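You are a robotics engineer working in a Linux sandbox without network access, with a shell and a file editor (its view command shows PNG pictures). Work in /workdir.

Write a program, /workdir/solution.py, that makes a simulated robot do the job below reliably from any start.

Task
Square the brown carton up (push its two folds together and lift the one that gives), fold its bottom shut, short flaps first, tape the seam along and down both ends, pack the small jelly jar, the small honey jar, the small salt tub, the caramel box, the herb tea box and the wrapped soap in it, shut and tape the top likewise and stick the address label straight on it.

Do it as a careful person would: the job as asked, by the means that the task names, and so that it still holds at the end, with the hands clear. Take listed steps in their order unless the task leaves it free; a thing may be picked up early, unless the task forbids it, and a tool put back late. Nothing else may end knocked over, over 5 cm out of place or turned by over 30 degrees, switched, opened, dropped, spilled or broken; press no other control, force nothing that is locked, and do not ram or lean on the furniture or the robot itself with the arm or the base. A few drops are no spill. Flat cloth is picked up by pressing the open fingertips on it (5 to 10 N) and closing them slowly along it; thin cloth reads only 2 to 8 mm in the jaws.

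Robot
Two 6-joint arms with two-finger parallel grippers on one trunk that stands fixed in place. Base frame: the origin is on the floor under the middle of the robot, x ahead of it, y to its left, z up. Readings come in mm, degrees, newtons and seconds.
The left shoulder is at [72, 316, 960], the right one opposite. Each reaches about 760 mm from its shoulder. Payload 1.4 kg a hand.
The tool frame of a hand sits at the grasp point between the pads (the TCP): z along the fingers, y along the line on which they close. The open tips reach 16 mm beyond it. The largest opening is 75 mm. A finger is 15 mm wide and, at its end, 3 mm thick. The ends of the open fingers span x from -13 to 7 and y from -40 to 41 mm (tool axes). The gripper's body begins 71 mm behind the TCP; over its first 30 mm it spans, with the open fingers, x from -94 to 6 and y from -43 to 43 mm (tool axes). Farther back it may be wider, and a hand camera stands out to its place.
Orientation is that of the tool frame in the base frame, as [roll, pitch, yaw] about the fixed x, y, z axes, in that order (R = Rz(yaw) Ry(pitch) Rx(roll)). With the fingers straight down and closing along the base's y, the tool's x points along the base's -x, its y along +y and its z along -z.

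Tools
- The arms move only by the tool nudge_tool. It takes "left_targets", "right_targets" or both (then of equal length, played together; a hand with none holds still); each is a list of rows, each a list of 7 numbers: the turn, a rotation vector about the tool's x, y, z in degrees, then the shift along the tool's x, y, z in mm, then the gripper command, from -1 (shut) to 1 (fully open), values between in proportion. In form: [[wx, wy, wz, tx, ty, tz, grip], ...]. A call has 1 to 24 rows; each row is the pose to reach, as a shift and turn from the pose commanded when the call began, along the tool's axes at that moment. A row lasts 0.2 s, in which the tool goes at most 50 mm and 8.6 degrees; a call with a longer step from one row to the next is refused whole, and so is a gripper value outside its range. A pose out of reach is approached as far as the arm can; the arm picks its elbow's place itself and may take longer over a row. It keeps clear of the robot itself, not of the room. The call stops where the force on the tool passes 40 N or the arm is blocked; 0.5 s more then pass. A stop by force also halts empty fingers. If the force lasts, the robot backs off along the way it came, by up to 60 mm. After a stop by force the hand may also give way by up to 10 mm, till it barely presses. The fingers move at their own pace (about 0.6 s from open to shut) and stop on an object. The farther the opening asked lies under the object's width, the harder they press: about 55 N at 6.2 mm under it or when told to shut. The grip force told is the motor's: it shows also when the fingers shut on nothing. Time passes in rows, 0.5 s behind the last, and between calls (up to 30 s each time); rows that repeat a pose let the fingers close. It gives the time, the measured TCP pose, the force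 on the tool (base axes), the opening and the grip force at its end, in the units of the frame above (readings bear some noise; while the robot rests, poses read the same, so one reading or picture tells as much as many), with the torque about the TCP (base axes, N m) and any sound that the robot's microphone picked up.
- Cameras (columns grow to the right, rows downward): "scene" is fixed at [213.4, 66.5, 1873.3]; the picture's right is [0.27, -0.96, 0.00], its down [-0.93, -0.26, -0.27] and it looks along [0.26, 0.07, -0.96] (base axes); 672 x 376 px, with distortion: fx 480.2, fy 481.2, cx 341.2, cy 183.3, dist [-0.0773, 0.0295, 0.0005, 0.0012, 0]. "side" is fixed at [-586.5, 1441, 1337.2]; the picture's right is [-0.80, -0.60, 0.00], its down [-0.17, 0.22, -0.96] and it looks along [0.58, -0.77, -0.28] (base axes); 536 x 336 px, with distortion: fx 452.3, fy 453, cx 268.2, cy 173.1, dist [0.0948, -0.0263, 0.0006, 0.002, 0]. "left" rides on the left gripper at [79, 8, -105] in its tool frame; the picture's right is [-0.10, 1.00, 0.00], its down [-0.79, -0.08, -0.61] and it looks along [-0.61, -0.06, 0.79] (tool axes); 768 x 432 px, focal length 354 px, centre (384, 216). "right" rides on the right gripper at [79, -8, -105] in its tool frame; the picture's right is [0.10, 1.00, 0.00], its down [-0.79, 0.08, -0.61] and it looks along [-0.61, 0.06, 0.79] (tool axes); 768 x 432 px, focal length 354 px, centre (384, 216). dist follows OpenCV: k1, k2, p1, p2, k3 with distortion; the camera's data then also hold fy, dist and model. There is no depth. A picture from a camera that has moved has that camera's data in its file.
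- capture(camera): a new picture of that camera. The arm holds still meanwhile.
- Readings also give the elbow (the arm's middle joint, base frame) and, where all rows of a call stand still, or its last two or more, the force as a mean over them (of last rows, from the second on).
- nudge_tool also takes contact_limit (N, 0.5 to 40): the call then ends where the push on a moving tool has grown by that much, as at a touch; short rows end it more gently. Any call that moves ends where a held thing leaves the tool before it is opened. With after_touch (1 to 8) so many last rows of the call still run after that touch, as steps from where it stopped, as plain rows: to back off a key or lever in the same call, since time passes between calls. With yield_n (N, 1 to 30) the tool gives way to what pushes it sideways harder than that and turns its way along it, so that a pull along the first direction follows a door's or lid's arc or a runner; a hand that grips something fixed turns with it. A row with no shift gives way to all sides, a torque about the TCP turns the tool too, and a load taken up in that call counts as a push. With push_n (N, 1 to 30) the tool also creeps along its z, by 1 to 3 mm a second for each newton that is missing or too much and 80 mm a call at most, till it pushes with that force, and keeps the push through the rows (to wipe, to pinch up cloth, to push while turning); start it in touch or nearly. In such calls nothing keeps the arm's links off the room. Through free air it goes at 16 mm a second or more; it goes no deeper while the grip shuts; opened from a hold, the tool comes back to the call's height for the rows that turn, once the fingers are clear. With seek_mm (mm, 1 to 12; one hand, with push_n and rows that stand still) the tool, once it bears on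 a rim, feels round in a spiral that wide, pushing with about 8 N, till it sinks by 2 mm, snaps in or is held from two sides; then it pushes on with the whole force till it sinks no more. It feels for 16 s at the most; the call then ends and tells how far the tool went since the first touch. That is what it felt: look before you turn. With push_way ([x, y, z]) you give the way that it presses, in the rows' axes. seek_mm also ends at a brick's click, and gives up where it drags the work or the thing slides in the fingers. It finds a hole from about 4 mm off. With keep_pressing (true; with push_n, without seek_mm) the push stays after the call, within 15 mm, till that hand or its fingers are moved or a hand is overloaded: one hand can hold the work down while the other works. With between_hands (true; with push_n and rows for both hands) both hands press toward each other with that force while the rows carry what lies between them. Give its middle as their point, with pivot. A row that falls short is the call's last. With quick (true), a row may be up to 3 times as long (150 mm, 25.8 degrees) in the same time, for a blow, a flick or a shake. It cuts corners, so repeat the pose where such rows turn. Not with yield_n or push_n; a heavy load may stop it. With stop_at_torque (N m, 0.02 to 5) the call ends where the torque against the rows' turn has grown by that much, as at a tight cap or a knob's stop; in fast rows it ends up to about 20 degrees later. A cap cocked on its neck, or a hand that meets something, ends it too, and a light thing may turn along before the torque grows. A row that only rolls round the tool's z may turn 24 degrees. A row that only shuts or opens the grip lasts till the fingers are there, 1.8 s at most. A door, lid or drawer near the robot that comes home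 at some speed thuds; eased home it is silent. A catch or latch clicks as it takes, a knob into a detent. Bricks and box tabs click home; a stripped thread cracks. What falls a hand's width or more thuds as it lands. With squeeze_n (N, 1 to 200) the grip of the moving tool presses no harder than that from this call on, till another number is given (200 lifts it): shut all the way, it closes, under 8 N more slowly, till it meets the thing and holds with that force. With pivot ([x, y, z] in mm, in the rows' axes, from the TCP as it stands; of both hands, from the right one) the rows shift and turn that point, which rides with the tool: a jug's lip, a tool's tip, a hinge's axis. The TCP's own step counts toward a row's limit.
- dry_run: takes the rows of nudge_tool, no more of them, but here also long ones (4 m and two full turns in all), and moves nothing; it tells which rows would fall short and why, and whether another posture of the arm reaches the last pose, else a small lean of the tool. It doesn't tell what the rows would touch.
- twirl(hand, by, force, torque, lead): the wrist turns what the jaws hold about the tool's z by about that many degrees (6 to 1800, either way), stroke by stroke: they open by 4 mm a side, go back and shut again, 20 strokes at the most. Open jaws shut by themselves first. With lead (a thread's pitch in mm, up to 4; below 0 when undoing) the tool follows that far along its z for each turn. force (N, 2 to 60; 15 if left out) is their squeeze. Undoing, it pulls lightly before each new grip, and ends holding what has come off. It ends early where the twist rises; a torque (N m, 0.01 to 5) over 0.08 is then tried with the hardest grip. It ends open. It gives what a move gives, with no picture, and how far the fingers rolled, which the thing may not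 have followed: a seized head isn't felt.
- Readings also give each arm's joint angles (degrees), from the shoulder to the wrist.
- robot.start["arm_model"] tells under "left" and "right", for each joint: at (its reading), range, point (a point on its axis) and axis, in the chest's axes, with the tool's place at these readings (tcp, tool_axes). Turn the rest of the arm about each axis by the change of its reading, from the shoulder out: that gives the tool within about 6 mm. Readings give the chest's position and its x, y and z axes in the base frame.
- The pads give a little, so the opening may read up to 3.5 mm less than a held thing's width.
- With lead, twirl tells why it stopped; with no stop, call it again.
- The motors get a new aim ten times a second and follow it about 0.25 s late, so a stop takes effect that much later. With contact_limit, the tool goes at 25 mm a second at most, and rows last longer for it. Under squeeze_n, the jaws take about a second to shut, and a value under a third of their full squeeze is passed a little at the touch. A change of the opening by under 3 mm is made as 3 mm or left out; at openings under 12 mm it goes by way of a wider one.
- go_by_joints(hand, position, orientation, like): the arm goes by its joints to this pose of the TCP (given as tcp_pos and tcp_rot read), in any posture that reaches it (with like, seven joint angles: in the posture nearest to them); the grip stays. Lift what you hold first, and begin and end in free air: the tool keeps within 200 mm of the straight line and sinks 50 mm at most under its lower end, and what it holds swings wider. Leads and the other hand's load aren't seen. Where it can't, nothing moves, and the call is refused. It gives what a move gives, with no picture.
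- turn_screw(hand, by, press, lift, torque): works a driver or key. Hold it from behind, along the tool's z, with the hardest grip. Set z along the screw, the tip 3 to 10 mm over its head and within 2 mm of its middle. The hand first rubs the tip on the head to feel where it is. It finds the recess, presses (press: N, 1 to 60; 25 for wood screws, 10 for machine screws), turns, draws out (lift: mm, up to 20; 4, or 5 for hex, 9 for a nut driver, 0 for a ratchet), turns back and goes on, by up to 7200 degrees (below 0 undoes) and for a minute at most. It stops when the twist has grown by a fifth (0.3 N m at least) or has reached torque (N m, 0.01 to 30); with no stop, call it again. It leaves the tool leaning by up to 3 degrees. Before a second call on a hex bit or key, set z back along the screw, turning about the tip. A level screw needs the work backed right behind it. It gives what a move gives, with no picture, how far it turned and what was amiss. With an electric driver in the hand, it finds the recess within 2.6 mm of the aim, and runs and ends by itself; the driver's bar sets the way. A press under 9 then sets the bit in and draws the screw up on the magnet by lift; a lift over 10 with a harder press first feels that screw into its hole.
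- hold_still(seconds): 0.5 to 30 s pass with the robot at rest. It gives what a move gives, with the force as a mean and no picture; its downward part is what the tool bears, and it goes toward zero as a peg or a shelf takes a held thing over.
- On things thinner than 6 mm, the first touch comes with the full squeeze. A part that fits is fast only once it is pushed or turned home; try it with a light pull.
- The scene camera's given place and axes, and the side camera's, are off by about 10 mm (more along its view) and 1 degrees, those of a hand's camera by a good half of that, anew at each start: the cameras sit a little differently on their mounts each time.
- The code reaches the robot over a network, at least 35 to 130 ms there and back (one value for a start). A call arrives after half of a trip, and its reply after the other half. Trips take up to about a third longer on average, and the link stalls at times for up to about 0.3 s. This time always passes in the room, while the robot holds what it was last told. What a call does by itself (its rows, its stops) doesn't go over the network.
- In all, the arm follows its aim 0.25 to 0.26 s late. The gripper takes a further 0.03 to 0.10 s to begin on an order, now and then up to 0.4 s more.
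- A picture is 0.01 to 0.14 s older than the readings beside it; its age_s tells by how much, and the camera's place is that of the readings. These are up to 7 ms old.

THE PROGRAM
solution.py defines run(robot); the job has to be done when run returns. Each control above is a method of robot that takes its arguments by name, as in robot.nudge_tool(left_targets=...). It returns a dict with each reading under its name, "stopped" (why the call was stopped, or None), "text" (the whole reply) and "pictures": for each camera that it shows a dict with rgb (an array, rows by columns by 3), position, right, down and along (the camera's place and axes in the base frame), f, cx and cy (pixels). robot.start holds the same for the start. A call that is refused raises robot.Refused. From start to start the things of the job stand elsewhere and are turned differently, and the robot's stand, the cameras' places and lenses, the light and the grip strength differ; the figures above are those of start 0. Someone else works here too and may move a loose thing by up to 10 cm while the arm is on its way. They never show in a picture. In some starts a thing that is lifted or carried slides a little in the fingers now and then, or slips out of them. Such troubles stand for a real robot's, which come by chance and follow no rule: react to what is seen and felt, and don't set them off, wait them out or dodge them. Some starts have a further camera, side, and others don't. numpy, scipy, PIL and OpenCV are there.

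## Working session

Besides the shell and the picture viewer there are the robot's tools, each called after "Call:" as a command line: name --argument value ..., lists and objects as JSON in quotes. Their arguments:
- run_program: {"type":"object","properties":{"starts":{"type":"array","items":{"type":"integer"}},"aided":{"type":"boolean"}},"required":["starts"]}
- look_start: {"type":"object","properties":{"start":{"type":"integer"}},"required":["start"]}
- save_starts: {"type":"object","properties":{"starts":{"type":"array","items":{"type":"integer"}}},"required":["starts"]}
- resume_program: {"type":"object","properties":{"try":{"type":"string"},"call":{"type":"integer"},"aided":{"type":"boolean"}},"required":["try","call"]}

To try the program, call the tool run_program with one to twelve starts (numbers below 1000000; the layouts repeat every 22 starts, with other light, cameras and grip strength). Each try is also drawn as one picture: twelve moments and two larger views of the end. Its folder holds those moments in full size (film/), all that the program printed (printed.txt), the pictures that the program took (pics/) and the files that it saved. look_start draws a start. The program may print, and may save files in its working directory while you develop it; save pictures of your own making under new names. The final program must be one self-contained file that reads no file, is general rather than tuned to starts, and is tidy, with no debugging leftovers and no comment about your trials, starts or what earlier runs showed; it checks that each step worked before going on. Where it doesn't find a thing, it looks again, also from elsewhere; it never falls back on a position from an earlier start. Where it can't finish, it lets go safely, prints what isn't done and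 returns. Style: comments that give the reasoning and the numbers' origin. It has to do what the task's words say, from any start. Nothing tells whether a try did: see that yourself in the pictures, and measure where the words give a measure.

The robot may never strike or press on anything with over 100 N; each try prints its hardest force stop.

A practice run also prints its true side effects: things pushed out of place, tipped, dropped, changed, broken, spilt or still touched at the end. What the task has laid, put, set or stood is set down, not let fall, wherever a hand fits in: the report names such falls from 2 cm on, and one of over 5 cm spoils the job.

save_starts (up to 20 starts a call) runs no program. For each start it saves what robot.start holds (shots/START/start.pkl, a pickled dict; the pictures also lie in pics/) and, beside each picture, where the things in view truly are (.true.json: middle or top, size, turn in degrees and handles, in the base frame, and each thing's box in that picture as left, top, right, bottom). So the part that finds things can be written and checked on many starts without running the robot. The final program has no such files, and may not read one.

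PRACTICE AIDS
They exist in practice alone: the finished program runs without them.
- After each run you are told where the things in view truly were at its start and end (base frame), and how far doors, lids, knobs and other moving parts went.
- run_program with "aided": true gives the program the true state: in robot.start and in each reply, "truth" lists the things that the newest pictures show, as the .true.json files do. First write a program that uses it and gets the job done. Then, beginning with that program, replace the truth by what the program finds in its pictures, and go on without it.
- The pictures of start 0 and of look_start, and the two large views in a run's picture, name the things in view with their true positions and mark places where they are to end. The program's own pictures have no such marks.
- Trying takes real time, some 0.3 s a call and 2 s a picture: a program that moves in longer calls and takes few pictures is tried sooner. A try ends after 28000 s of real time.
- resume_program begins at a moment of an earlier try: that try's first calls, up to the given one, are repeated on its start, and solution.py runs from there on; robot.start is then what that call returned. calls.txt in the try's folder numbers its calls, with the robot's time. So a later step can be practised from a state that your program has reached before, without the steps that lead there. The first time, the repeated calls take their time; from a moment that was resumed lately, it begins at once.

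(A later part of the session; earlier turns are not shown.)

```bash
cd /workdir; wc -l src/*.py; cat src/h_fold.py
```

```text
   213 src/a_geom.py
   345 src/b_arm.py
   301 src/c_see.py
   342 src/d_things.py
   171 src/e_survey.py
   128 src/f_carry.py
   331 src/g_open.py
   344 src/h_fold.py
   355 src/i_tape.py
    71 src/j_turn.py
   130 src/k_pack.py
   101 src/l_label.py
    57 src/z_run.py
  2889 total
# =====================================================================================
# Folding the four flaps that are on top. The empty carton slides at under 1 N, so one hand
# always takes up what the other pushes. Flaps spring back to about 0.6 of how far they went,
# which is why each is held until the next one lies over it.
# =====================================================================================
TORQUE = {'a': 0.27, 'n': 0.4}  # N m that bend a short and a long flap


def crease(carton, key):
    """The middle of a flap's crease, the way out of the carton there, and the way along the crease."""
    middle, half, axes = carton.panels(carton.x)[0][FLAPS.index(key)]
    run, up, out = axes.T
    return middle + up * half[1] - out * CARD / 2, out, run


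def on_flap(carton, key, angle, radius, over=4, along=0):
    hinge, out, run = crease(carton, key)
    return hinge + radius * (Z * cosd(angle) - out * sind(angle)) + over * (out * cosd(angle) + Z * sind(angle)) + along * run


def slope(out, R):
    """How far the hand's outline leans over a flap that it pushes inward, from the vertical."""
    roots = grid((-80, 2), (-26, 26), [-66]) @ R.T
    return np.degrees(np.arctan2(-roots @ out, roots[:, 2]).max())


def plough(carton, key, R, angle, along=0):
    """The fingertip's place and push with which the hand's outline holds a flap's edge at this angle."""
    out = crease(carton, key)[1]
    lean = max(slope(out, R), angle)
    radius = FLAP * cosd(lean - angle) if lean > angle else FLAP - 17
    return (on_flap(carton, key, angle, FLAP, along=along) - 17 * (Z * cosd(lean) - out * sind(lean)),
            -(out * cosd(lean) + Z * sind(lean)) * TORQUE[key[0]] * 1000 / radius)


def astride(carton, lean, twist=0):
    """Tool axes that close across the left long flap, which is bent in by `twist`, with the tips leant ahead."""
    _, out, run = crease(carton, 'n+')
    return frame((out * sind(twist) - Z * cosd(twist)) * cosd(lean) + run * sind(lean), out * cosd(twist) + Z * sind(twist))


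def inner_tip(gap):
    return TIP - Y * (max(gap, 4) / 2 + 1.5)


def lift(bot, *arms, height=90):
    plans = {}
    for arm in arms:
        p, R = arm.aim
        plans[arm] = arm.plan([(p + Z * height, arm.reaching(R, p + Z * height), None, 0 * X)], step=30)
    bot.play(plans)


def pusher(arm, carton, key, along, tilt, az, camera):
    """Tool axes, given against the seam's heading, for a push from over this flap's edge to where it lies flat."""
    return arm.reaching(leaning(tilt, carton.x[2] + az, carton.x[2] + camera), on_flap(carton, key, 0, 95, 22, along),
                        on_flap(carton, key, 90, 57, 0, along), point=TIP)


def press_down(bot, heights):
    """The hands bear on harder until their points, which are aimed lower, are down: {arm: (point, height)}.

    Tells whether they are, give or take the 7 mm by which an arm's place is in doubt, and have card under them.
    """
    for _ in range(4):
        if any(arm.at(point)[2] > height for arm, (point, height) in heights.items()):
            bot.play({arm: arm.steer((None,) * 4, point) for arm, (point, _) in heights.items()})
    return all(arm.at(point)[2] <= height + 7 and arm.felt(point)[2] < -least
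               for (arm, (point, height)), least in zip(heights.items(), (2, 0)))


def far_pusher(bot):
    return pusher(bot.right, bot.carton, 'a+', 0, 40, 55, -96)


def fold_far(bot):
    """The right hand ploughs the far flap in while the left one holds the near flap.

    The flap's corner would jam on a long flap unless the walls are square, so the finger takes the far wall along
    sideways till they are. In the empty carton the flap is overbent, so that it rests low enough to keep them so.
    """
    L, R, carton = bot.left, bot.right, bot.carton
    deepest = 118 if carton.state == 'on flaps' else 104
    for _ in range(4):
        hover(bot, carton, lambda: {R: (on_flap(carton, 'a+', 0, 120, 35), far_pusher(bot), -1, TIP)})
        A, (x, y, az, skew), ways = R.aim[1], carton.x[:4], []
        bot.move(R, plough(carton, 'a+', A, -12)[0] + Z * 3, A, point=TIP, step=25)
        for angle in np.linspace(0, deepest, 10):
            turn = (skew - 90) * min(1, angle / 50)  # of the long walls, about the near wall
            carton.x[:4] = *(V(x, y, 0) + (toward(az + turn) - toward(az)) * LONG / 2)[:2], az + turn, skew - turn
            place, push = plough(carton, 'a+', A, angle)
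            ways.append((place, None, None, push * min(0.8, 0.3 + angle / 30)))
        down = bot.creep(R, ways, jam=28, answer=lambda push: L.plan([(None, None, None, -0.7 * push * LEVEL)], rows=1)) \
            and press_down(bot, {R: (TIP, carton.top[2] - 6)})
        # Straight up first: a finger that has slipped over the flap's edge would hook it.
        bot.play({R: R.plan([(R.at(TIP) * LEVEL + Z * (carton.top[2] + height), None, None, 0 * X) for height in (30, 75)]
                            + [(hook(carton, A)[0] + Z * 60,)], TIP, rows=2), L: L.plan([(None, None, None, 0 * X)], rows=3)})
        if down:
            return carton.expect(far=0.6 * deepest - 8)
    raise Failed('the far flap did not fold')


def hook(carton, R):
    """The right fingertip's place and push as a backstop over the far crease."""
    hinge, out, _ = crease(carton, 'a+')
    lean = slope(out, R)
    return hinge + 3 * out + 2 * Z - 20 * (Z * cosd(lean) - out * sind(lean)), -3 * (out + Z * np.tan(np.radians(lean)))


def heel(gap):
    """The corner with which the left hand's inner finger, leaning, bears on the near flap."""
    return inner_tip(gap) + 7 * X


def sweep_end(carton):
    """The left hand's pose 15 mm beyond the farthest that it reaches in folding."""
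    (hinge, out, run), R = crease(carton, 'a-'), astride(carton, 15)
    return hinge - out * 57 + run * 14 + Z * 46 - R @ inner_tip(75), R


def bend_near(bot):
    """The left hand stands astride the left long flap and sweeps the near flap down with its inner finger.

    The hand is nearly upright, because one that leans into its push ducks and jams. The right hand is the backstop.
    """
    L, R, carton = bot.left, bot.right, bot.carton
    hinge, out, run = crease(carton, 'a-')
    hinge, tip, A = hinge + 14 * run, inner_tip(75), far_pusher(bot)
    stop, hold = hook(carton, A)
    bot.go(R, stop + Z * 45, A, -1, point=TIP)
    bot.go(L, hinge + out * 20 + Z * 100, astride(carton, 15), 1, point=tip)
    bot.play({L: L.plan([(hinge + out * 14 + Z * 56,)], tip, rows=3), R: R.plan([(stop, None, None, 0.2 * hold)], TIP, rows=3)})
    # Inward and up from the crease (mm), push inward and down (N):
    steps = ((0, 56, 2, 0), (14, 55, 3.3, 0), (30, 51, 3.5, .8), (42, 44, 3.3, 1.8), (50, 33, 3, 3), (55, 20, 2, 4),
             (57, 8, 1, 4.6), (57, 1, 0, 4.8))
    bot.creep(L, [(hinge - out * d + Z * h, None, None, -out * level - Z * down) for d, h, level, down in steps], tip,
              answer=lambda push: R.plan([(None, None, None, hold * np.clip(-push @ out / 3.3, 0.2, 1.5))], TIP, rows=1))
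    press_down(bot, {L: (tip, hinge[2] + 7)})
    st(bot)
    bot.play({L: L.plan([(hinge - out * 52 + Z * 27, None, None, 0 * X), (hinge - out * 34 + Z * 52,)], tip, rows=2),
              R: R.plan([(stop + Z * 30, None, None, 0 * X), (on_flap(carton, 'a+', 40, 55, 6),)], TIP, rows=2)})
    carton.expect(near=50)


def on_near(carton, angle, across):
    """The heel's place on the near flap: so near the crease that the palm stays behind the end of the long flap."""
    return on_flap(carton, 'a-', angle, 31, along=across)


def press_short(bot):
    """Presses both bent short flaps flat, and tells whether they lie so. A fingertip doesn't slide on the card,
    it drags the carton along: hence each follows its flap's arc.
    """
    L, R, carton = bot.left, bot.right, bot.carton
    bot.move(L, on_near(carton, 10, 40) + Z * 10, astride(carton, 46), opening(60), point=heel(60))
    glance(bot, None, L, R)
    hinge, out, _ = crease(carton, 'a-')
    bot.play({L: L.plan([(on_near(carton, 35, 47), astride(carton, 46, 4), opening(52))], heel(52), rows=2),
              R: R.plan([(on_flap(carton, 'a+', 45, 54, 6),)], TIP, rows=2)})
    for angle in (57, 70, 81, 90, 97, 97):
        push = -(out * cosd(angle) + Z * sind(angle)) * min(7.5, (angle - 50) / 5.5)
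        bot.play({L: L.steer((on_near(carton, angle, 47), None, None, push), heel(52)),
                  R: R.steer((on_flap(carton, 'a+', angle, 54), None, None, -4.5 * Z * (angle > 70)))})
    down = press_down(bot, {L: (heel(52), hinge[2] + 4), R: (TIP, hinge[2] + 3)})
    st(bot)
    return down


HELD = 48  # the left long flap's angle in the hand; from there on it keeps the short flaps under the right one


def twist_left(bot):
    """The left hand shuts on the left long flap and twists it in, until it keeps the short ones down by itself."""
    L, R, carton = bot.left, bot.right, bot.carton
    bot.creep(L, [(on_near(carton, 97, 55), astride(carton, 46, 8), opening(40), None)], heel(40), rows=2)
    push, rows = Z * L.pushing[2], []
    # Toward the near flap's edge the heel rises and stops pushing, or it would wedge between that edge and the wall.
    for gap, across, twist, rise in ((33, 58, 16, 0), (27, 61, 24, 0), (20, 65, 32, 0), (13, 67, 41, 3), (7, 68, 49, 7), (0, 68, 57, 8)):
        way = on_near(carton, 97, across) + Z * rise, astride(carton, 46, twist), opening(gap), push * max(0, 1 - rise / 6)
        rows += L.plan([way], heel(gap), rows=1)
    bot.play({L: rows})
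    if L.behind > 25:
        return False
    bot.move(L, force=-4 * Z, point=heel(0))  # against the twisted flap, which would tip the empty carton
    lift(bot, R)
    bot.move(L, on_near(carton, 97, 68) + Z * 8, astride(carton, 46, HELD), point=heel(0))
    st(bot)
    return 1 < L.gap < 12


def long_pusher(bot, arm):
    """This hand's long flap, where along it the hand pushes, and the tool axes that leave the other hand room."""
    key, along, *axes = ('n+', -52, 50, 8, -160) if arm is bot.left else ('n-', 40, 28, 70, -150)
    return key, along, pusher(arm, bot.carton, key, along, *axes)


def bend_long(bot, arm, start):
    """Ploughs this hand's long flap flat from the angle at which it stands, and keeps it pressed."""
    carton, (key, along, A) = bot.carton, long_pusher(bot, arm)
    bot.go(arm, plough(carton, key, A, start, along)[0] + Z * 35 + crease(carton, key)[1] * 8, A, -1, point=TIP)
    bot.creep(arm, [(p, None, None, f * np.clip((angle - start + 8) / 30, 0, 0.8)) for angle in np.linspace(start - 10, 92, 7)
                    for p, f in [plough(carton, key, A, angle, along)]])
    bot.move(arm, force=-10 * Z, rows=2)
    st(bot)


def sweep_right(bot):
    """Folds the right long flap against the left hand's hold on the other one. Tells whether it went down."""
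    L, R, carton = bot.left, bot.right, bot.carton
    key, along, _ = long_pusher(bot, R)
    A = pusher(R, carton, key, along, 24, 13, -132)  # not leaning into the push
    bot.go(R, plough(carton, key, A, 0, along)[0] + Z * 35 + crease(carton, key)[1] * 15, A, -1, point=TIP)
    glance(bot, None, R)
    (hinge, out, run), placed = crease(carton, key), carton.x.copy()
    grip, axes, held, B = L.at(heel(0)), L.pose()[1], L.aim[0] + L.aim[1] @ heel(0), L.aim[1]
    bot.move(R, hinge + run * along + out * 21 + Z * 60, point=TIP, step=25)
    # Inward and up from the crease (mm), push inward and down (N), and the left flap's angle, which has to make way:
    for d, h, level, down, twist in ((-8, 60, 2, 1, HELD), (3, 59, 4.5, 2.5, HELD), (14, 57, 5.5, 3.5, 41), (28, 51, 6, 4, 33),
                                     (41, 42, 5.5, 5, 33), (50, 30, 4.5, 6.5, 33), (55, 17, 3, 7.5, 33), (57, 6, 1.5, 9, 33),
                                     (57, 2, 0, 12, 33)):
        turn = rotvec(L.pose()[1] @ axes.T)[2]  # the carton goes with the hand that holds it
        carton.x[:3] = (L.at(heel(0)) + rot(Z, turn) @ (placed[:3] - grip)) * LEVEL + Z * (placed[2] + turn)
        hinge, out, run = crease(carton, key)
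        rows = R.steer((hinge + run * along - out * d + Z * h, None, None, -out * level - Z * down), most=16)
        # The left hand answers as if it reached to where the push is: that takes up its torque too.
        C, reach = rot(toward(placed[2]), twist - HELD) @ B, R.at(TIP) - held
        bot.play({R: rows, L: L.plan([(held + reach, C, None, -0.85 * rows[-1][2][0] * LEVEL - 2 * Z)], heel(0) + reach @ C, rows=1)})
        if R.behind > 36:
            break
    st(bot)
    if R.at(TIP)[2] < carton.top[2] + 16:
        return True
    bot.move_both((held, rot(toward(placed[2]), 9) @ B, None, -4 * Z), (R.at(heel(0)) + out * 30 + Z * 30, None, None, 0 * X),
                  point=heel(0), rows=5)
    bot.move(L, held, B, point=heel(0))
    return False


def draw_off(bot, gap):
    """Opens the left hand on its long flap and draws it off bit by bit, so that a caught fingertip can work free.

    The inner finger stays where it is, or it would come down on the near flap and drag the carton along.
    """
    L = bot.left
    place, A = L.at(heel(L.gap)) + Z * 4, L.pose()[1]
    bot.play({L: sum((L.plan([(place, A, opening(g), 0 * X)], heel(g), rows=1) for g in np.linspace(max(L.gap, 13), gap, 3)), [])})
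    for length in (10, 15, 20, 25):
        bot.move(L, L.aim[0] - A[:, 2] * length)


def fold_long(bot):
    L, R, carton = bot.left, bot.right, bot.carton
    if not any(sweep_right(bot) for _ in range(3)):
        raise Failed('the right long flap did not fold')
    carton.expect(right=92, left=24)
    bot.move(R, R.at(TIP), long_pusher(bot, R)[2], force=-10 * Z, point=TIP)
    bot.move(L, *L.pose(), force=0 * X, rows=3)
    draw_off(bot, 25)
    if not glance(bot, None, L):
        watch(bot, L)
        follow(bot, carton, None, L)
    bend_long(bot, L, 22)
    lift(bot, L, R)


def astray(carton, place):
    return norm((carton.x[:3] - place) * V(1, 1, 5))


def shove(bot, place, within=22):
    """Pushes the folded carton to its place with a fingertip, each time on the spot of wall that lies farthest out."""
    carton = bot.carton
    spots = V(*[(along, side * HALF, carton.placed(carton.x)[0][2] - TABLE - 12) for along in (-80, 80) for side in (-1, 1)])
    spots = np.r_[spots, spots[:2] * Z + V(-X, X) * (LONG / 2 + CARD)]

    def best_push(p, inward, depth):
        Rs = V(*[leaning(tilt, heading(inward) + az, camera) for tilt in (-15, 5, 30, 45, 60) for az in range(-60, 61, 30)
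                 for camera in range(0, 360, 30)])
        there = bot.obstacles(carton) + Carton(np.r_[carton.x[:2] + inward[:2] * depth, carton.x[2:]], carton.state).blocks()
        merits = V(*[np.minimum(bot.rate(arm, (p - inward * 20 - Rs @ TIP)[:, None], Rs[:, None], 0, bot.obstacles()),
                                bot.rate(arm, (p + inward * depth - Rs @ TIP)[:, None], Rs[:, None], 0, there, 10) + 10)
                     for arm in bot.arms])
        i, j = np.unravel_index(merits.argmax(), merits.shape)
        return depth + 5 * min(0, merits[i, j] - 22), bot.arms[i], Rs[j], p, inward, depth

    for _ in range(10):
        if astray(carton, place) < within:
            return
        ps, inwards = local(carton.x, spots), V(Y, -Y, Y, -Y, X, -X) @ rot(Z, carton.x[2]).T
        depths = ((local(place, spots) - ps) * inwards).sum(1)
        depths *= min(1, 50 / depths.max())
        merit, arm, R, p, inward, depth = max((best_push(*push) for push in zip(ps, inwards, depths) if push[2] > 0),
                                              key=lambda push: push[0])
        if merit < -30:
            break
        bot.go(arm, p - inward * 20, R, -1, point=TIP)
        bot.creep(arm, [(p + inward * d, None, None, 0 * X) for d in (*np.arange(0, depth, 12), depth, depth)], most=7)
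        bot.move(arm, p + inward * (depth - 20), force=0 * X, point=TIP, rows=3)
        carton.x[:2] += inward[:2] * depth / 2
        watch(bot, arm)
        follow(bot, carton, None, *bot.arms)
    if astray(carton, place) > within + 18:
        raise Failed('the carton could not be pushed into place')


def fold_short(bot):
    """Begins with the near flap in the left hand, and ends with the left long flap there."""
    L, R, carton = bot.left, bot.right, bot.carton
    fold_far(bot)
    bot.move(L, grip=0)
    lift(bot, L, height=50)
    if not glance(bot, None, L, R):
        follow(bot, carton, None, L, R)
    for _ in range(3):
        bend_near(bot)
        if press_short(bot) and twist_left(bot):
            return carton.expect(left=HELD, far=86, near=90)
        bot.move(L, L.at(0 * X), astride(carton, 46), opening(50), 0 * X)
        draw_off(bot, 50)
        lift(bot, L, R, height=70)
        follow(bot, carton, None, L, R)
    raise Failed('the short flaps did not fold')


def check_fold(bot):
    """Let go, folded long flaps rest at 50 degrees or more. One that stands higher shows in the outline, and is bent again."""
    carton = bot.carton
    for _ in range(3):
        carton.expect(far=88, near=88, left=50, right=55)
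        views = recognise(bot, carton)
        angles = {arm: 0 if carton.cover(views, key, 8) > carton.cover(views, key, 52) + 7 else carton.x[4 + FLAPS.index(key)]
                  for arm, key in zip(bot.arms, ('n+', 'n-'))}
        LOG('   standing', np.round(list(angles.values())))
        if min(angles.values()) > 42:
            return
        for arm in sorted(angles, key=angles.get, reverse=True):  # the hand on the folded flap holds the carton
            bend_long(bot, arm, angles[arm] if angles[arm] > 42 else max(0, angles[arm] - 12))
        lift(bot, *bot.arms)
    raise Failed('the long flaps did not fold')


def fold(bot):
    fold_short(bot)
    fold_long(bot)
```

```bash
cd /workdir; cat src/b_arm.py
```

```text
# =====================================================================================
# Driving the arms. The joints are springs around their command, so a push is made by
# commanding the deflection that it needs, and is felt as the deflection that is left.
# =====================================================================================
STIFFNESS = V(80, 80, 80, 10, 10, 10)  # N m per radian
STICTION = V(.25, .6, .55, .42, .42, .42)  # degrees that a joint stops short of its command
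PLAY = V(.1, .07, .03, .05, .06, .06)  # degrees that a link trails its motor

# An arm's error against its readings: joint offsets, flex (degrees per N m), the shift and
# the tilt of its foot, the shift and the turn of its camera. Usual values and their spread:
OFFSET, FLEX, FOOT, TILT, CAM_SHIFT, CAM_TURN = (slice(0, 6), slice(6, 12), slice(12, 15), slice(15, 17),
                                                 slice(17, 20), slice(20, 23))
USUAL_ERROR = np.r_[0, -.5, .5, 0, 0, 0, [.08] * 3, [.65] * 3, 0, 0, 1, 0, -.8, [0] * 6]
ERROR_SPREAD = np.r_[.8, 1, 1, 2.3, 2, 2, [.04] * 3, [.3] * 3, 3, 3, 2, .3, .3, [5] * 3, [.5] * 3]


def opening(mm):
    """The gripper command for this gap."""
    return mm / 37.5 - 1


class Arm:
    def __init__(self, bot, name):
        self.bot, self.name, self.side = bot, name, -1 if name == 'left' else 1
        self.usual, self.spread = USUAL_ERROR.copy(), ERROR_SPREAD.copy()
        self.error = self.usual.copy()
        # The readings are true to some mm with the hand upright over the middle of its work.
        self.home_q = inverse(self.side, V(450, -200 * self.side, 780), tool())[0]
        self.home_torque = own_weight(self.side, self.home_q)
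        self.load = None  # the weight in hand (N) and its middle in tool axes
        self.held = None  # balls that cover the thing in hand
        self.grip, self.push, self.lag = 1.0, None, np.zeros(6)
        self.recalibrate()
        self.resync()

    @property
    def gap(self):
        return self.bot.reading[self.name + '_finger_gap']

    @property
    def pushing(self):
        return 0 * X if self.push is None else self.push[0]

    @property
    def behind(self):
        return norm(self.pose()[0] - self.aim[0])

    def joints(self):
        """The motors' angles, from the pose reading, which has the finer steps."""
        r = self.bot.reading
        R = Rotation.from_euler('xyz', r[self.name + '_tcp_rot'], degrees=True).as_matrix()
        return inverse(self.side, V(*r[self.name + '_tcp_pos']), R)[0]

    def foot(self, error):
        """The tilt and the shift that take the ideal arm to the real one."""
        T = rv(np.r_[error[TILT], 0])
        bent = self.home_q + error[OFFSET] + error[FLEX] * self.home_torque
        return T, forward(self.side, self.home_q)[0] + error[FOOT] - T @ forward(self.side, bent)[0]

    def recalibrate(self):
        self.tilt, self.shift = self.foot(self.error)
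        self.bias = self.error[OFFSET] + self.error[FLEX] * self.home_torque

    def resync(self):
        """After a stop, the controller's command is where the arm stands, give or take the friction."""
        q = self.joints()
        self.push, self.trim, self.lag, self.adrift = None, 0 * X, np.zeros(6), True
        self.command, self.goal, self.aim = q + self.deflection(q, None), q, self.pose()

    def burden(self, q, push):
        """Joint torques from the load in hand and from the push (force, point) being made."""
        torque = np.zeros(6)
        if self.load:
            torque -= lever(self.side, q, self.load[1]) @ Z * self.load[0]
        if push is not None:
            torque -= lever(self.side, q, push[1]) @ push[0]
        return torque

    def deflection(self, q, push):
        return -np.degrees(self.burden(q, push) / STIFFNESS)

    def torque(self, q, push=None):
        return own_weight(self.side, q) + self.burden(q, push)

    def real(self, q, push=None):
        """The true pose at these motor angles."""
        p, R, _ = forward(self.side, q + self.error[OFFSET] + self.error[FLEX] * self.torque(q, push))
        return self.tilt @ p + self.shift, self.tilt @ R

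    def pose(self):
        return self.real(self.joints() - PLAY * self.lag / STICTION, self.push)

    def at(self, point):
        p, R = self.pose()
        return p + R @ point

    def reach(self, p, R):
        """Motor angles for true poses, without the change of flex, and their margin to the limits."""
        q, margin = inverse(self.side, (p - self.shift) @ self.tilt, self.tilt.T @ R)
        q = q - self.bias
        return q, np.minimum(margin, np.minimum(q - Q_LO, Q_HI - q).min(-1))

    def motors(self, p, R, push=None):
        q = self.reach(p, R)[0]
        return q - self.error[FLEX] * (self.torque(q, push) - self.home_torque)

    def reaching(self, R, *places, point=0 * X):
        """These tool axes, leant outward as little as gives the joints 6 degrees to spare at all the places."""
        axis = np.cross(places[0] - base(self.side), Z)
        return max((rot(axis, lean) @ R for lean in range(0, 50, 3)),
                   key=lambda A: min(6, *(self.reach(p - A @ point, A)[1] for p in places)))

    def within_reach(self, to, R, point):
        """These tool axes, or leaning ones if the place is out of their reach."""
        if self.reach(to - R @ point, R)[1] < -6:
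            R = self.reaching(R, to, point=point)
        if self.reach(to - R @ point, R)[1] < -8:
            raise Failed(f'the {self.name} hand cannot reach {to.round()}')
        return R

    def balls(self, q=None, gap=None):
        q = self.goal if q is None else q
        middles, radii = arm_balls(self.side, q + self.bias, (self.grip + 1) * 37.5 if gap is None else gap, self.held)
        return middles @ self.tilt.T + self.shift, radii

    def detours(self, q):
        """q itself, and postures near it with the hand drawn up, back or out."""
        p, R, _ = forward(self.side, q)
        out = unit((p - base(self.side)) * LEVEL)
        aside = np.cross(out, Z) * self.side
        found = [q]
        for d in (Z * 50, Z * 100, Z * 170, -R[:, 2] * 50, -R[:, 2] * 100, Z * 90 - out * 70, Z * 150 - out * 120,
                  Z * 110 + aside * 110):
            x = q
            for _ in range(4):  # damped least squares, in which a degree counts as 1.2 mm
                axes, origins, p1, R1 = joint_axes(self.side, x)
                M = np.c_[np.radians(np.cross(axes, p1 - origins)), axes * 1.2]
                x = x + np.linalg.solve(M @ M.T + 0.5 * np.eye(6), M @ np.r_[p + d - p1, rotvec(R @ R1.T) * 1.2])
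                x = np.clip(x, np.maximum(Q_LO + 6, V(-180, -180, 40, -180, -180, -180)), Q_HI - 6)
            found.append(x)
        return np.array(found)

    def felt(self, point=TIP):
        """The force that the hand exerts at this point of the tool."""
        q = self.joints()
        torque = np.radians(self.command - q - self.deflection(q, None)) * STIFFNESS
        trust = 1 / (np.radians(STICTION) * STIFFNESS)
        return np.linalg.lstsq(lever(self.side, q, point) * trust[:, None], torque * trust, rcond=None)[0]

    def steer(self, way, point=TIP, most=15, rows=1, rolling=False, slack=0):
        """Rows to a waypoint as a stiff arm would go: the push is put right by what it has lacked so far.

        When rolling, that is done only across the waypoint's own push. Friction leaves errors of some mm,
        which are not worth a hard push where the arm is stiff: hence the slack, in mm per N.
        """
        to, R, grip, force = way
        force = self.pushing - self.trim if force is None else force
        across = np.eye(3) - rolling * np.outer(force, force) / (force @ force + 1e-6)
        M = lever(self.side, self.joints(), point)
        give = 1000 * M.T @ (M / STIFFNESS[:, None]) + slack * np.eye(3)
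        error = across @ (self.aim[0] + self.aim[1] @ point - self.at(point))
        push = force + across @ (self.trim + np.linalg.solve(give, error))
        push = push * min(1, most / (norm(push) + 1e-6))
        return [(*row[:4], push - force) for row in self.plan([(to, R, grip, push)], point, rows=rows)]

    def plan(self, ways, point=0 * X, step=44, turn=7.8, rows=None, by_joints=False):
        """Rows along waypoints (where `point` of the tool goes, tool axes, grip, push there).

        What a waypoint leaves out, or gives as None, stays as it was.
        """
        (p0, R0), grip, push, out = self.aim, self.grip, self.push, []
        for way in ways:
            to, R, new_grip, force = (*way, None, None, None)[:4]
            start = p0 + R0 @ point
            to = start if to is None else to
            R = self.within_reach(to, R0 if R is None else R, point)
            p, spin = to - R @ point, rotvec(R0.T @ R)
            grip = grip if new_grip is None else new_grip
            before = 0 * X if push is None else push[0]
            push = push if force is None else (force, point if point.any() else TIP)
            qa, qb = self.motors(p0, R0), self.motors(p, R)
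            count = rows or max(1, int(np.ceil(max(norm(to - start) / step, norm(p - p0) / step, norm(spin) / turn,
                                                   abs(qb - qa).max() / turn * by_joints))))
            for t in np.arange(1, count + 1) / count:
                now = None if push is None else (before + (push[0] - before) * t, push[1])
                Rt = R0 @ rv(spin * t)
                q = qa + (qb - qa) * t if by_joints else self.motors(start + (to - start) * t - Rt @ point, Rt, now)
                out.append((q, grip, now, (p, R), 0 * X))
            p0, R0 = p, R
        return out


class Bot:
    def __init__(self, robot):
        self.robot, self.reading = robot, robot.start
        self.left, self.right = self.arms = Arm(self, 'left'), Arm(self, 'right')
        self.scene_error, self.greys = np.zeros(6), {}
        self.heard = ''
        # The plate that carries both shoulders; the controller refuses to come near it.
        self.room = [block((42, 0, 872), (130, 430, 30))]
        self.things, self.gun_home = [], None

    def other(self, arm):
        return self.right if arm is self.left else self.left

    def call(self, name, **arguments):
        reply = getattr(self.robot, name)(**arguments)
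        if 'left_tcp_pos' in reply:
            self.reading = reply
        self.heard += ' '.join(line for line in reply['text'].split('\n') if 'heard' in line)
        return reply

    def look(self, arm=None):
        """A new picture from this hand, or from the scene camera."""
        name = arm.name if arm else 'scene'
        return View(self.call('capture', camera=name)['pictures'][name], self, arm)

    def play(self, plans, **options):
        """Plays the arms' rows together. Tells whether they ran to their end."""
        count = max(map(len, plans.values()))
        commands = {}
        for arm, plan in plans.items():
            commands[arm] = []
            for q, grip, push, aim, trim in plan + plan[-1:] * (count - len(plan)):
                arm.lag = np.clip(arm.lag + q - arm.goal, -STICTION, STICTION)
                command = np.clip(q + arm.deflection(q, push) + arm.lag * (1 + PLAY / STICTION), Q_LO + 1.5, Q_HI - 1.5)
                command[2] = max(command[2], FORE_BEND + 16)
                commands[arm].append((command, grip))
                arm.goal, arm.grip, arm.push, arm.aim, arm.trim = q, grip, push, aim, trim
        rows, last = {arm: [] for arm in plans}, {arm: arm.command for arm in plans}
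        for i in range(count):
            parts = 1  # a row may go 50 mm and 8.6 degrees
            for arm in plans:
                p, R, _ = forward(arm.side, np.array([last[arm], commands[arm][i][0]]))
                parts = max(parts, int(np.ceil(max(norm(p[1] - p[0]) / 46, norm(rotvec(R[0].T @ R[1])) / 8))))
            for arm in plans:
                q, grip = commands[arm][i]
                rows[arm] += [(last[arm] + (q - last[arm]) * j / parts, grip) for j in range(1, parts + 1)]
                last[arm] = q
        return all(self.send({arm: part[i:i + 24] for arm, part in rows.items()}, options)
                   for i in range(0, len(rows[arm]), 24))

    def send(self, rows, options):
        """One call of rows (joint command, grip). Where it ends early, the arms take up from where they are."""
        targets, paths = {}, {}
        for arm, part in rows.items():
            paths[arm] = np.array([arm.command] + [q for q, _ in part])
            p, R, _ = forward(arm.side, paths[arm])
            targets[arm.name + '_targets'] = np.c_[rotvec(R[0].T @ R[1:]), (p[1:] - p[0]) @ R[0], [g for _, g in part]].tolist()
            arm.command = paths[arm][-1]
        reply = self.call('nudge_tool', **targets, **options)
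        short = {arm: re.search(r'row (\d+).*?short by ([\d.]+) mm', str(text)) for arm in rows
                 for key, text in reply.items() if key.startswith(arm.name) and 'out of reach' in key}
        if not reply['stopped'] and not short:
            return True
        last = [int(match[1]) for match in short.values() if match and not reply['stopped']]
        for arm in self.arms if reply['stopped'] else paths:  # a stop also ends the resting arm's push
            arm.resync()
            if last:  # the row that fell short was the last one, and its command stays
                before, after = paths[arm][min(last) - 1:min(last) + 1]
                step = norm(forward(arm.side, after)[0] - forward(arm.side, before)[0])
                arm.command = after + (before - after) * min(1, float(short[arm][2]) / (step + 0.1) if short.get(arm) else 0)
        return False

    def anchor(self, arm):
        """Rows are relative, and a stop leaves their origin in doubt. A move by joints is absolute and settles it."""
        p, R, _ = forward(arm.side, arm.command)
        try:
            self.call('go_by_joints', hand=arm.name, position=p.tolist(), like=list(self.reading[arm.name + '_joint angles']),
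                      orientation=Rotation.from_matrix(R).as_euler('xyz', degrees=True).tolist())
            arm.adrift = False
        except self.robot.Refused:
            pass

    def move(self, arm, to=None, R=None, grip=None, force=None, **how):
        return self.play({arm: arm.plan([(to, R, grip, force)], **how)})

    def move_both(self, left, right, **how):
        """Both hands go to their waypoints in step."""
        ways = dict(zip(self.arms, (left, right)))
        how.setdefault('rows', max(len(arm.plan([way], **how)) for arm, way in ways.items()))
        return self.play({arm: arm.plan([way], **how) for arm, way in ways.items()})

    def creep(self, arm, ways, point=TIP, answer=None, jam=np.inf, **how):
        """Steers through waypoints, one call each, unless it lags by `jam` mm. answer(push) gives the other arm's rows."""
        for way in ways:
            rows = arm.steer(way, point, **how)
            self.play({arm: rows, self.other(arm): answer(rows[-1][2][0])} if answer else {arm: rows})
            if arm.behind > jam:
                return False
        return True

    def obstacles(self, *spared):
        return self.room + [b for t in self.things if t not in spared and t.x is not None for b in t.blocks()]

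    def clearance(self, arm, q, gap, blocks, touching=False, other=None):
        """How near the arm comes to anything at q[..., 6]. The finger ends may be meant to touch."""
        middles, radii = arm.balls(q, gap)
        d = middles[..., 2] - TABLE
        for box in blocks:
            d = np.minimum(d, block_distance(middles, box))
        if touching:
            d[..., FINGER_ENDS] = 99
        for middle, radius in zip(*(other or self.other(arm).balls())):
            d = np.minimum(d, norm(middles - middle) - radius - 10)
        return (d - radii).min(-1)

    def rate(self, arm, tcps, Rs, gap, blocks, room=20, touching=True, other=None, weight=1):
        """Merit of hand poses [choice, step]: their clearance up to `room` mm and their margin up to 15 degrees."""
        q, margin = arm.reach(tcps, np.broadcast_to(Rs, tcps.shape + (3,)))
        merit = np.minimum(margin.min(-1), 15) - 100 * (margin.min(-1) < 2)
        within = merit > -50
        merit[within] += weight * np.minimum(self.clearance(arm, q[within], gap, blocks, touching, other).min(-1), room)
        return merit

    def route(self, arm, to, R, grip=None, point=0 * X, spared=()):
        """Rows to a pose, by way of the two detours that keep best clear of everything (30 mm if they can)."""
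        grip = arm.grip if grip is None else grip
        gap, blocks = (max(grip, arm.grip) + 1) * 37.5, self.obstacles(*spared)
        R = arm.within_reach(to, R, point)
        goal = arm.reach(to - R @ point, R)[0]

        def cost(qa, qb, count):
            q = qa[..., None, :] + (qb - qa)[..., None, :] * np.linspace(0, 1, count)[:, None]
            p, Rs, _ = forward(arm.side, q)
            turn = np.arccos(np.clip(((Rs[..., 1:, :, :] * Rs[..., :-1, :, :]).sum((-1, -2)) - 1) / 2, -1, 1))
            rows = np.maximum(norm(np.diff(p, axis=-2)) / 44, np.degrees(turn) / 7.8).sum(-1)
            near = np.maximum(0, 30 - self.clearance(arm, q, gap, blocks))
            return rows * (1 + (near ** 2 / 60 + 3 * np.maximum(0, near - 24)).mean(-1)) + 0.3 * (rows > 0.01)

        outs, ins = arm.detours(arm.reach(*arm.aim)[0]), arm.detours(goal)
        total = cost(outs[0], outs, 5)[:, None] + cost(outs[:, None], ins[None], 12) + cost(ins, goal, 5)
        i, j = np.unravel_index(total.argmin(), total.shape)
        ways = [arm.real(q) for q in [outs[i]] * bool(i) + [ins[j]] * bool(j)] + [(to - R @ point, R)]
        return arm.plan([(*way, grip, 0 * X) for way in ways], by_joints=True)

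    def go(self, arm, to, R, grip=None, **how):
        """Goes to a pose in free air."""
        for _ in range(3):
            rows = self.route(arm, to, R, grip, **how)
            if self.play({arm: rows}) or norm(arm.aim[0] - rows[-1][3][0]) < 12:
                if arm.adrift or (abs(arm.joints() - arm.goal) > 3 * STICTION).any():
                    self.anchor(arm)
                return
        raise Failed(f'the {arm.name} arm was stopped on its way')
```

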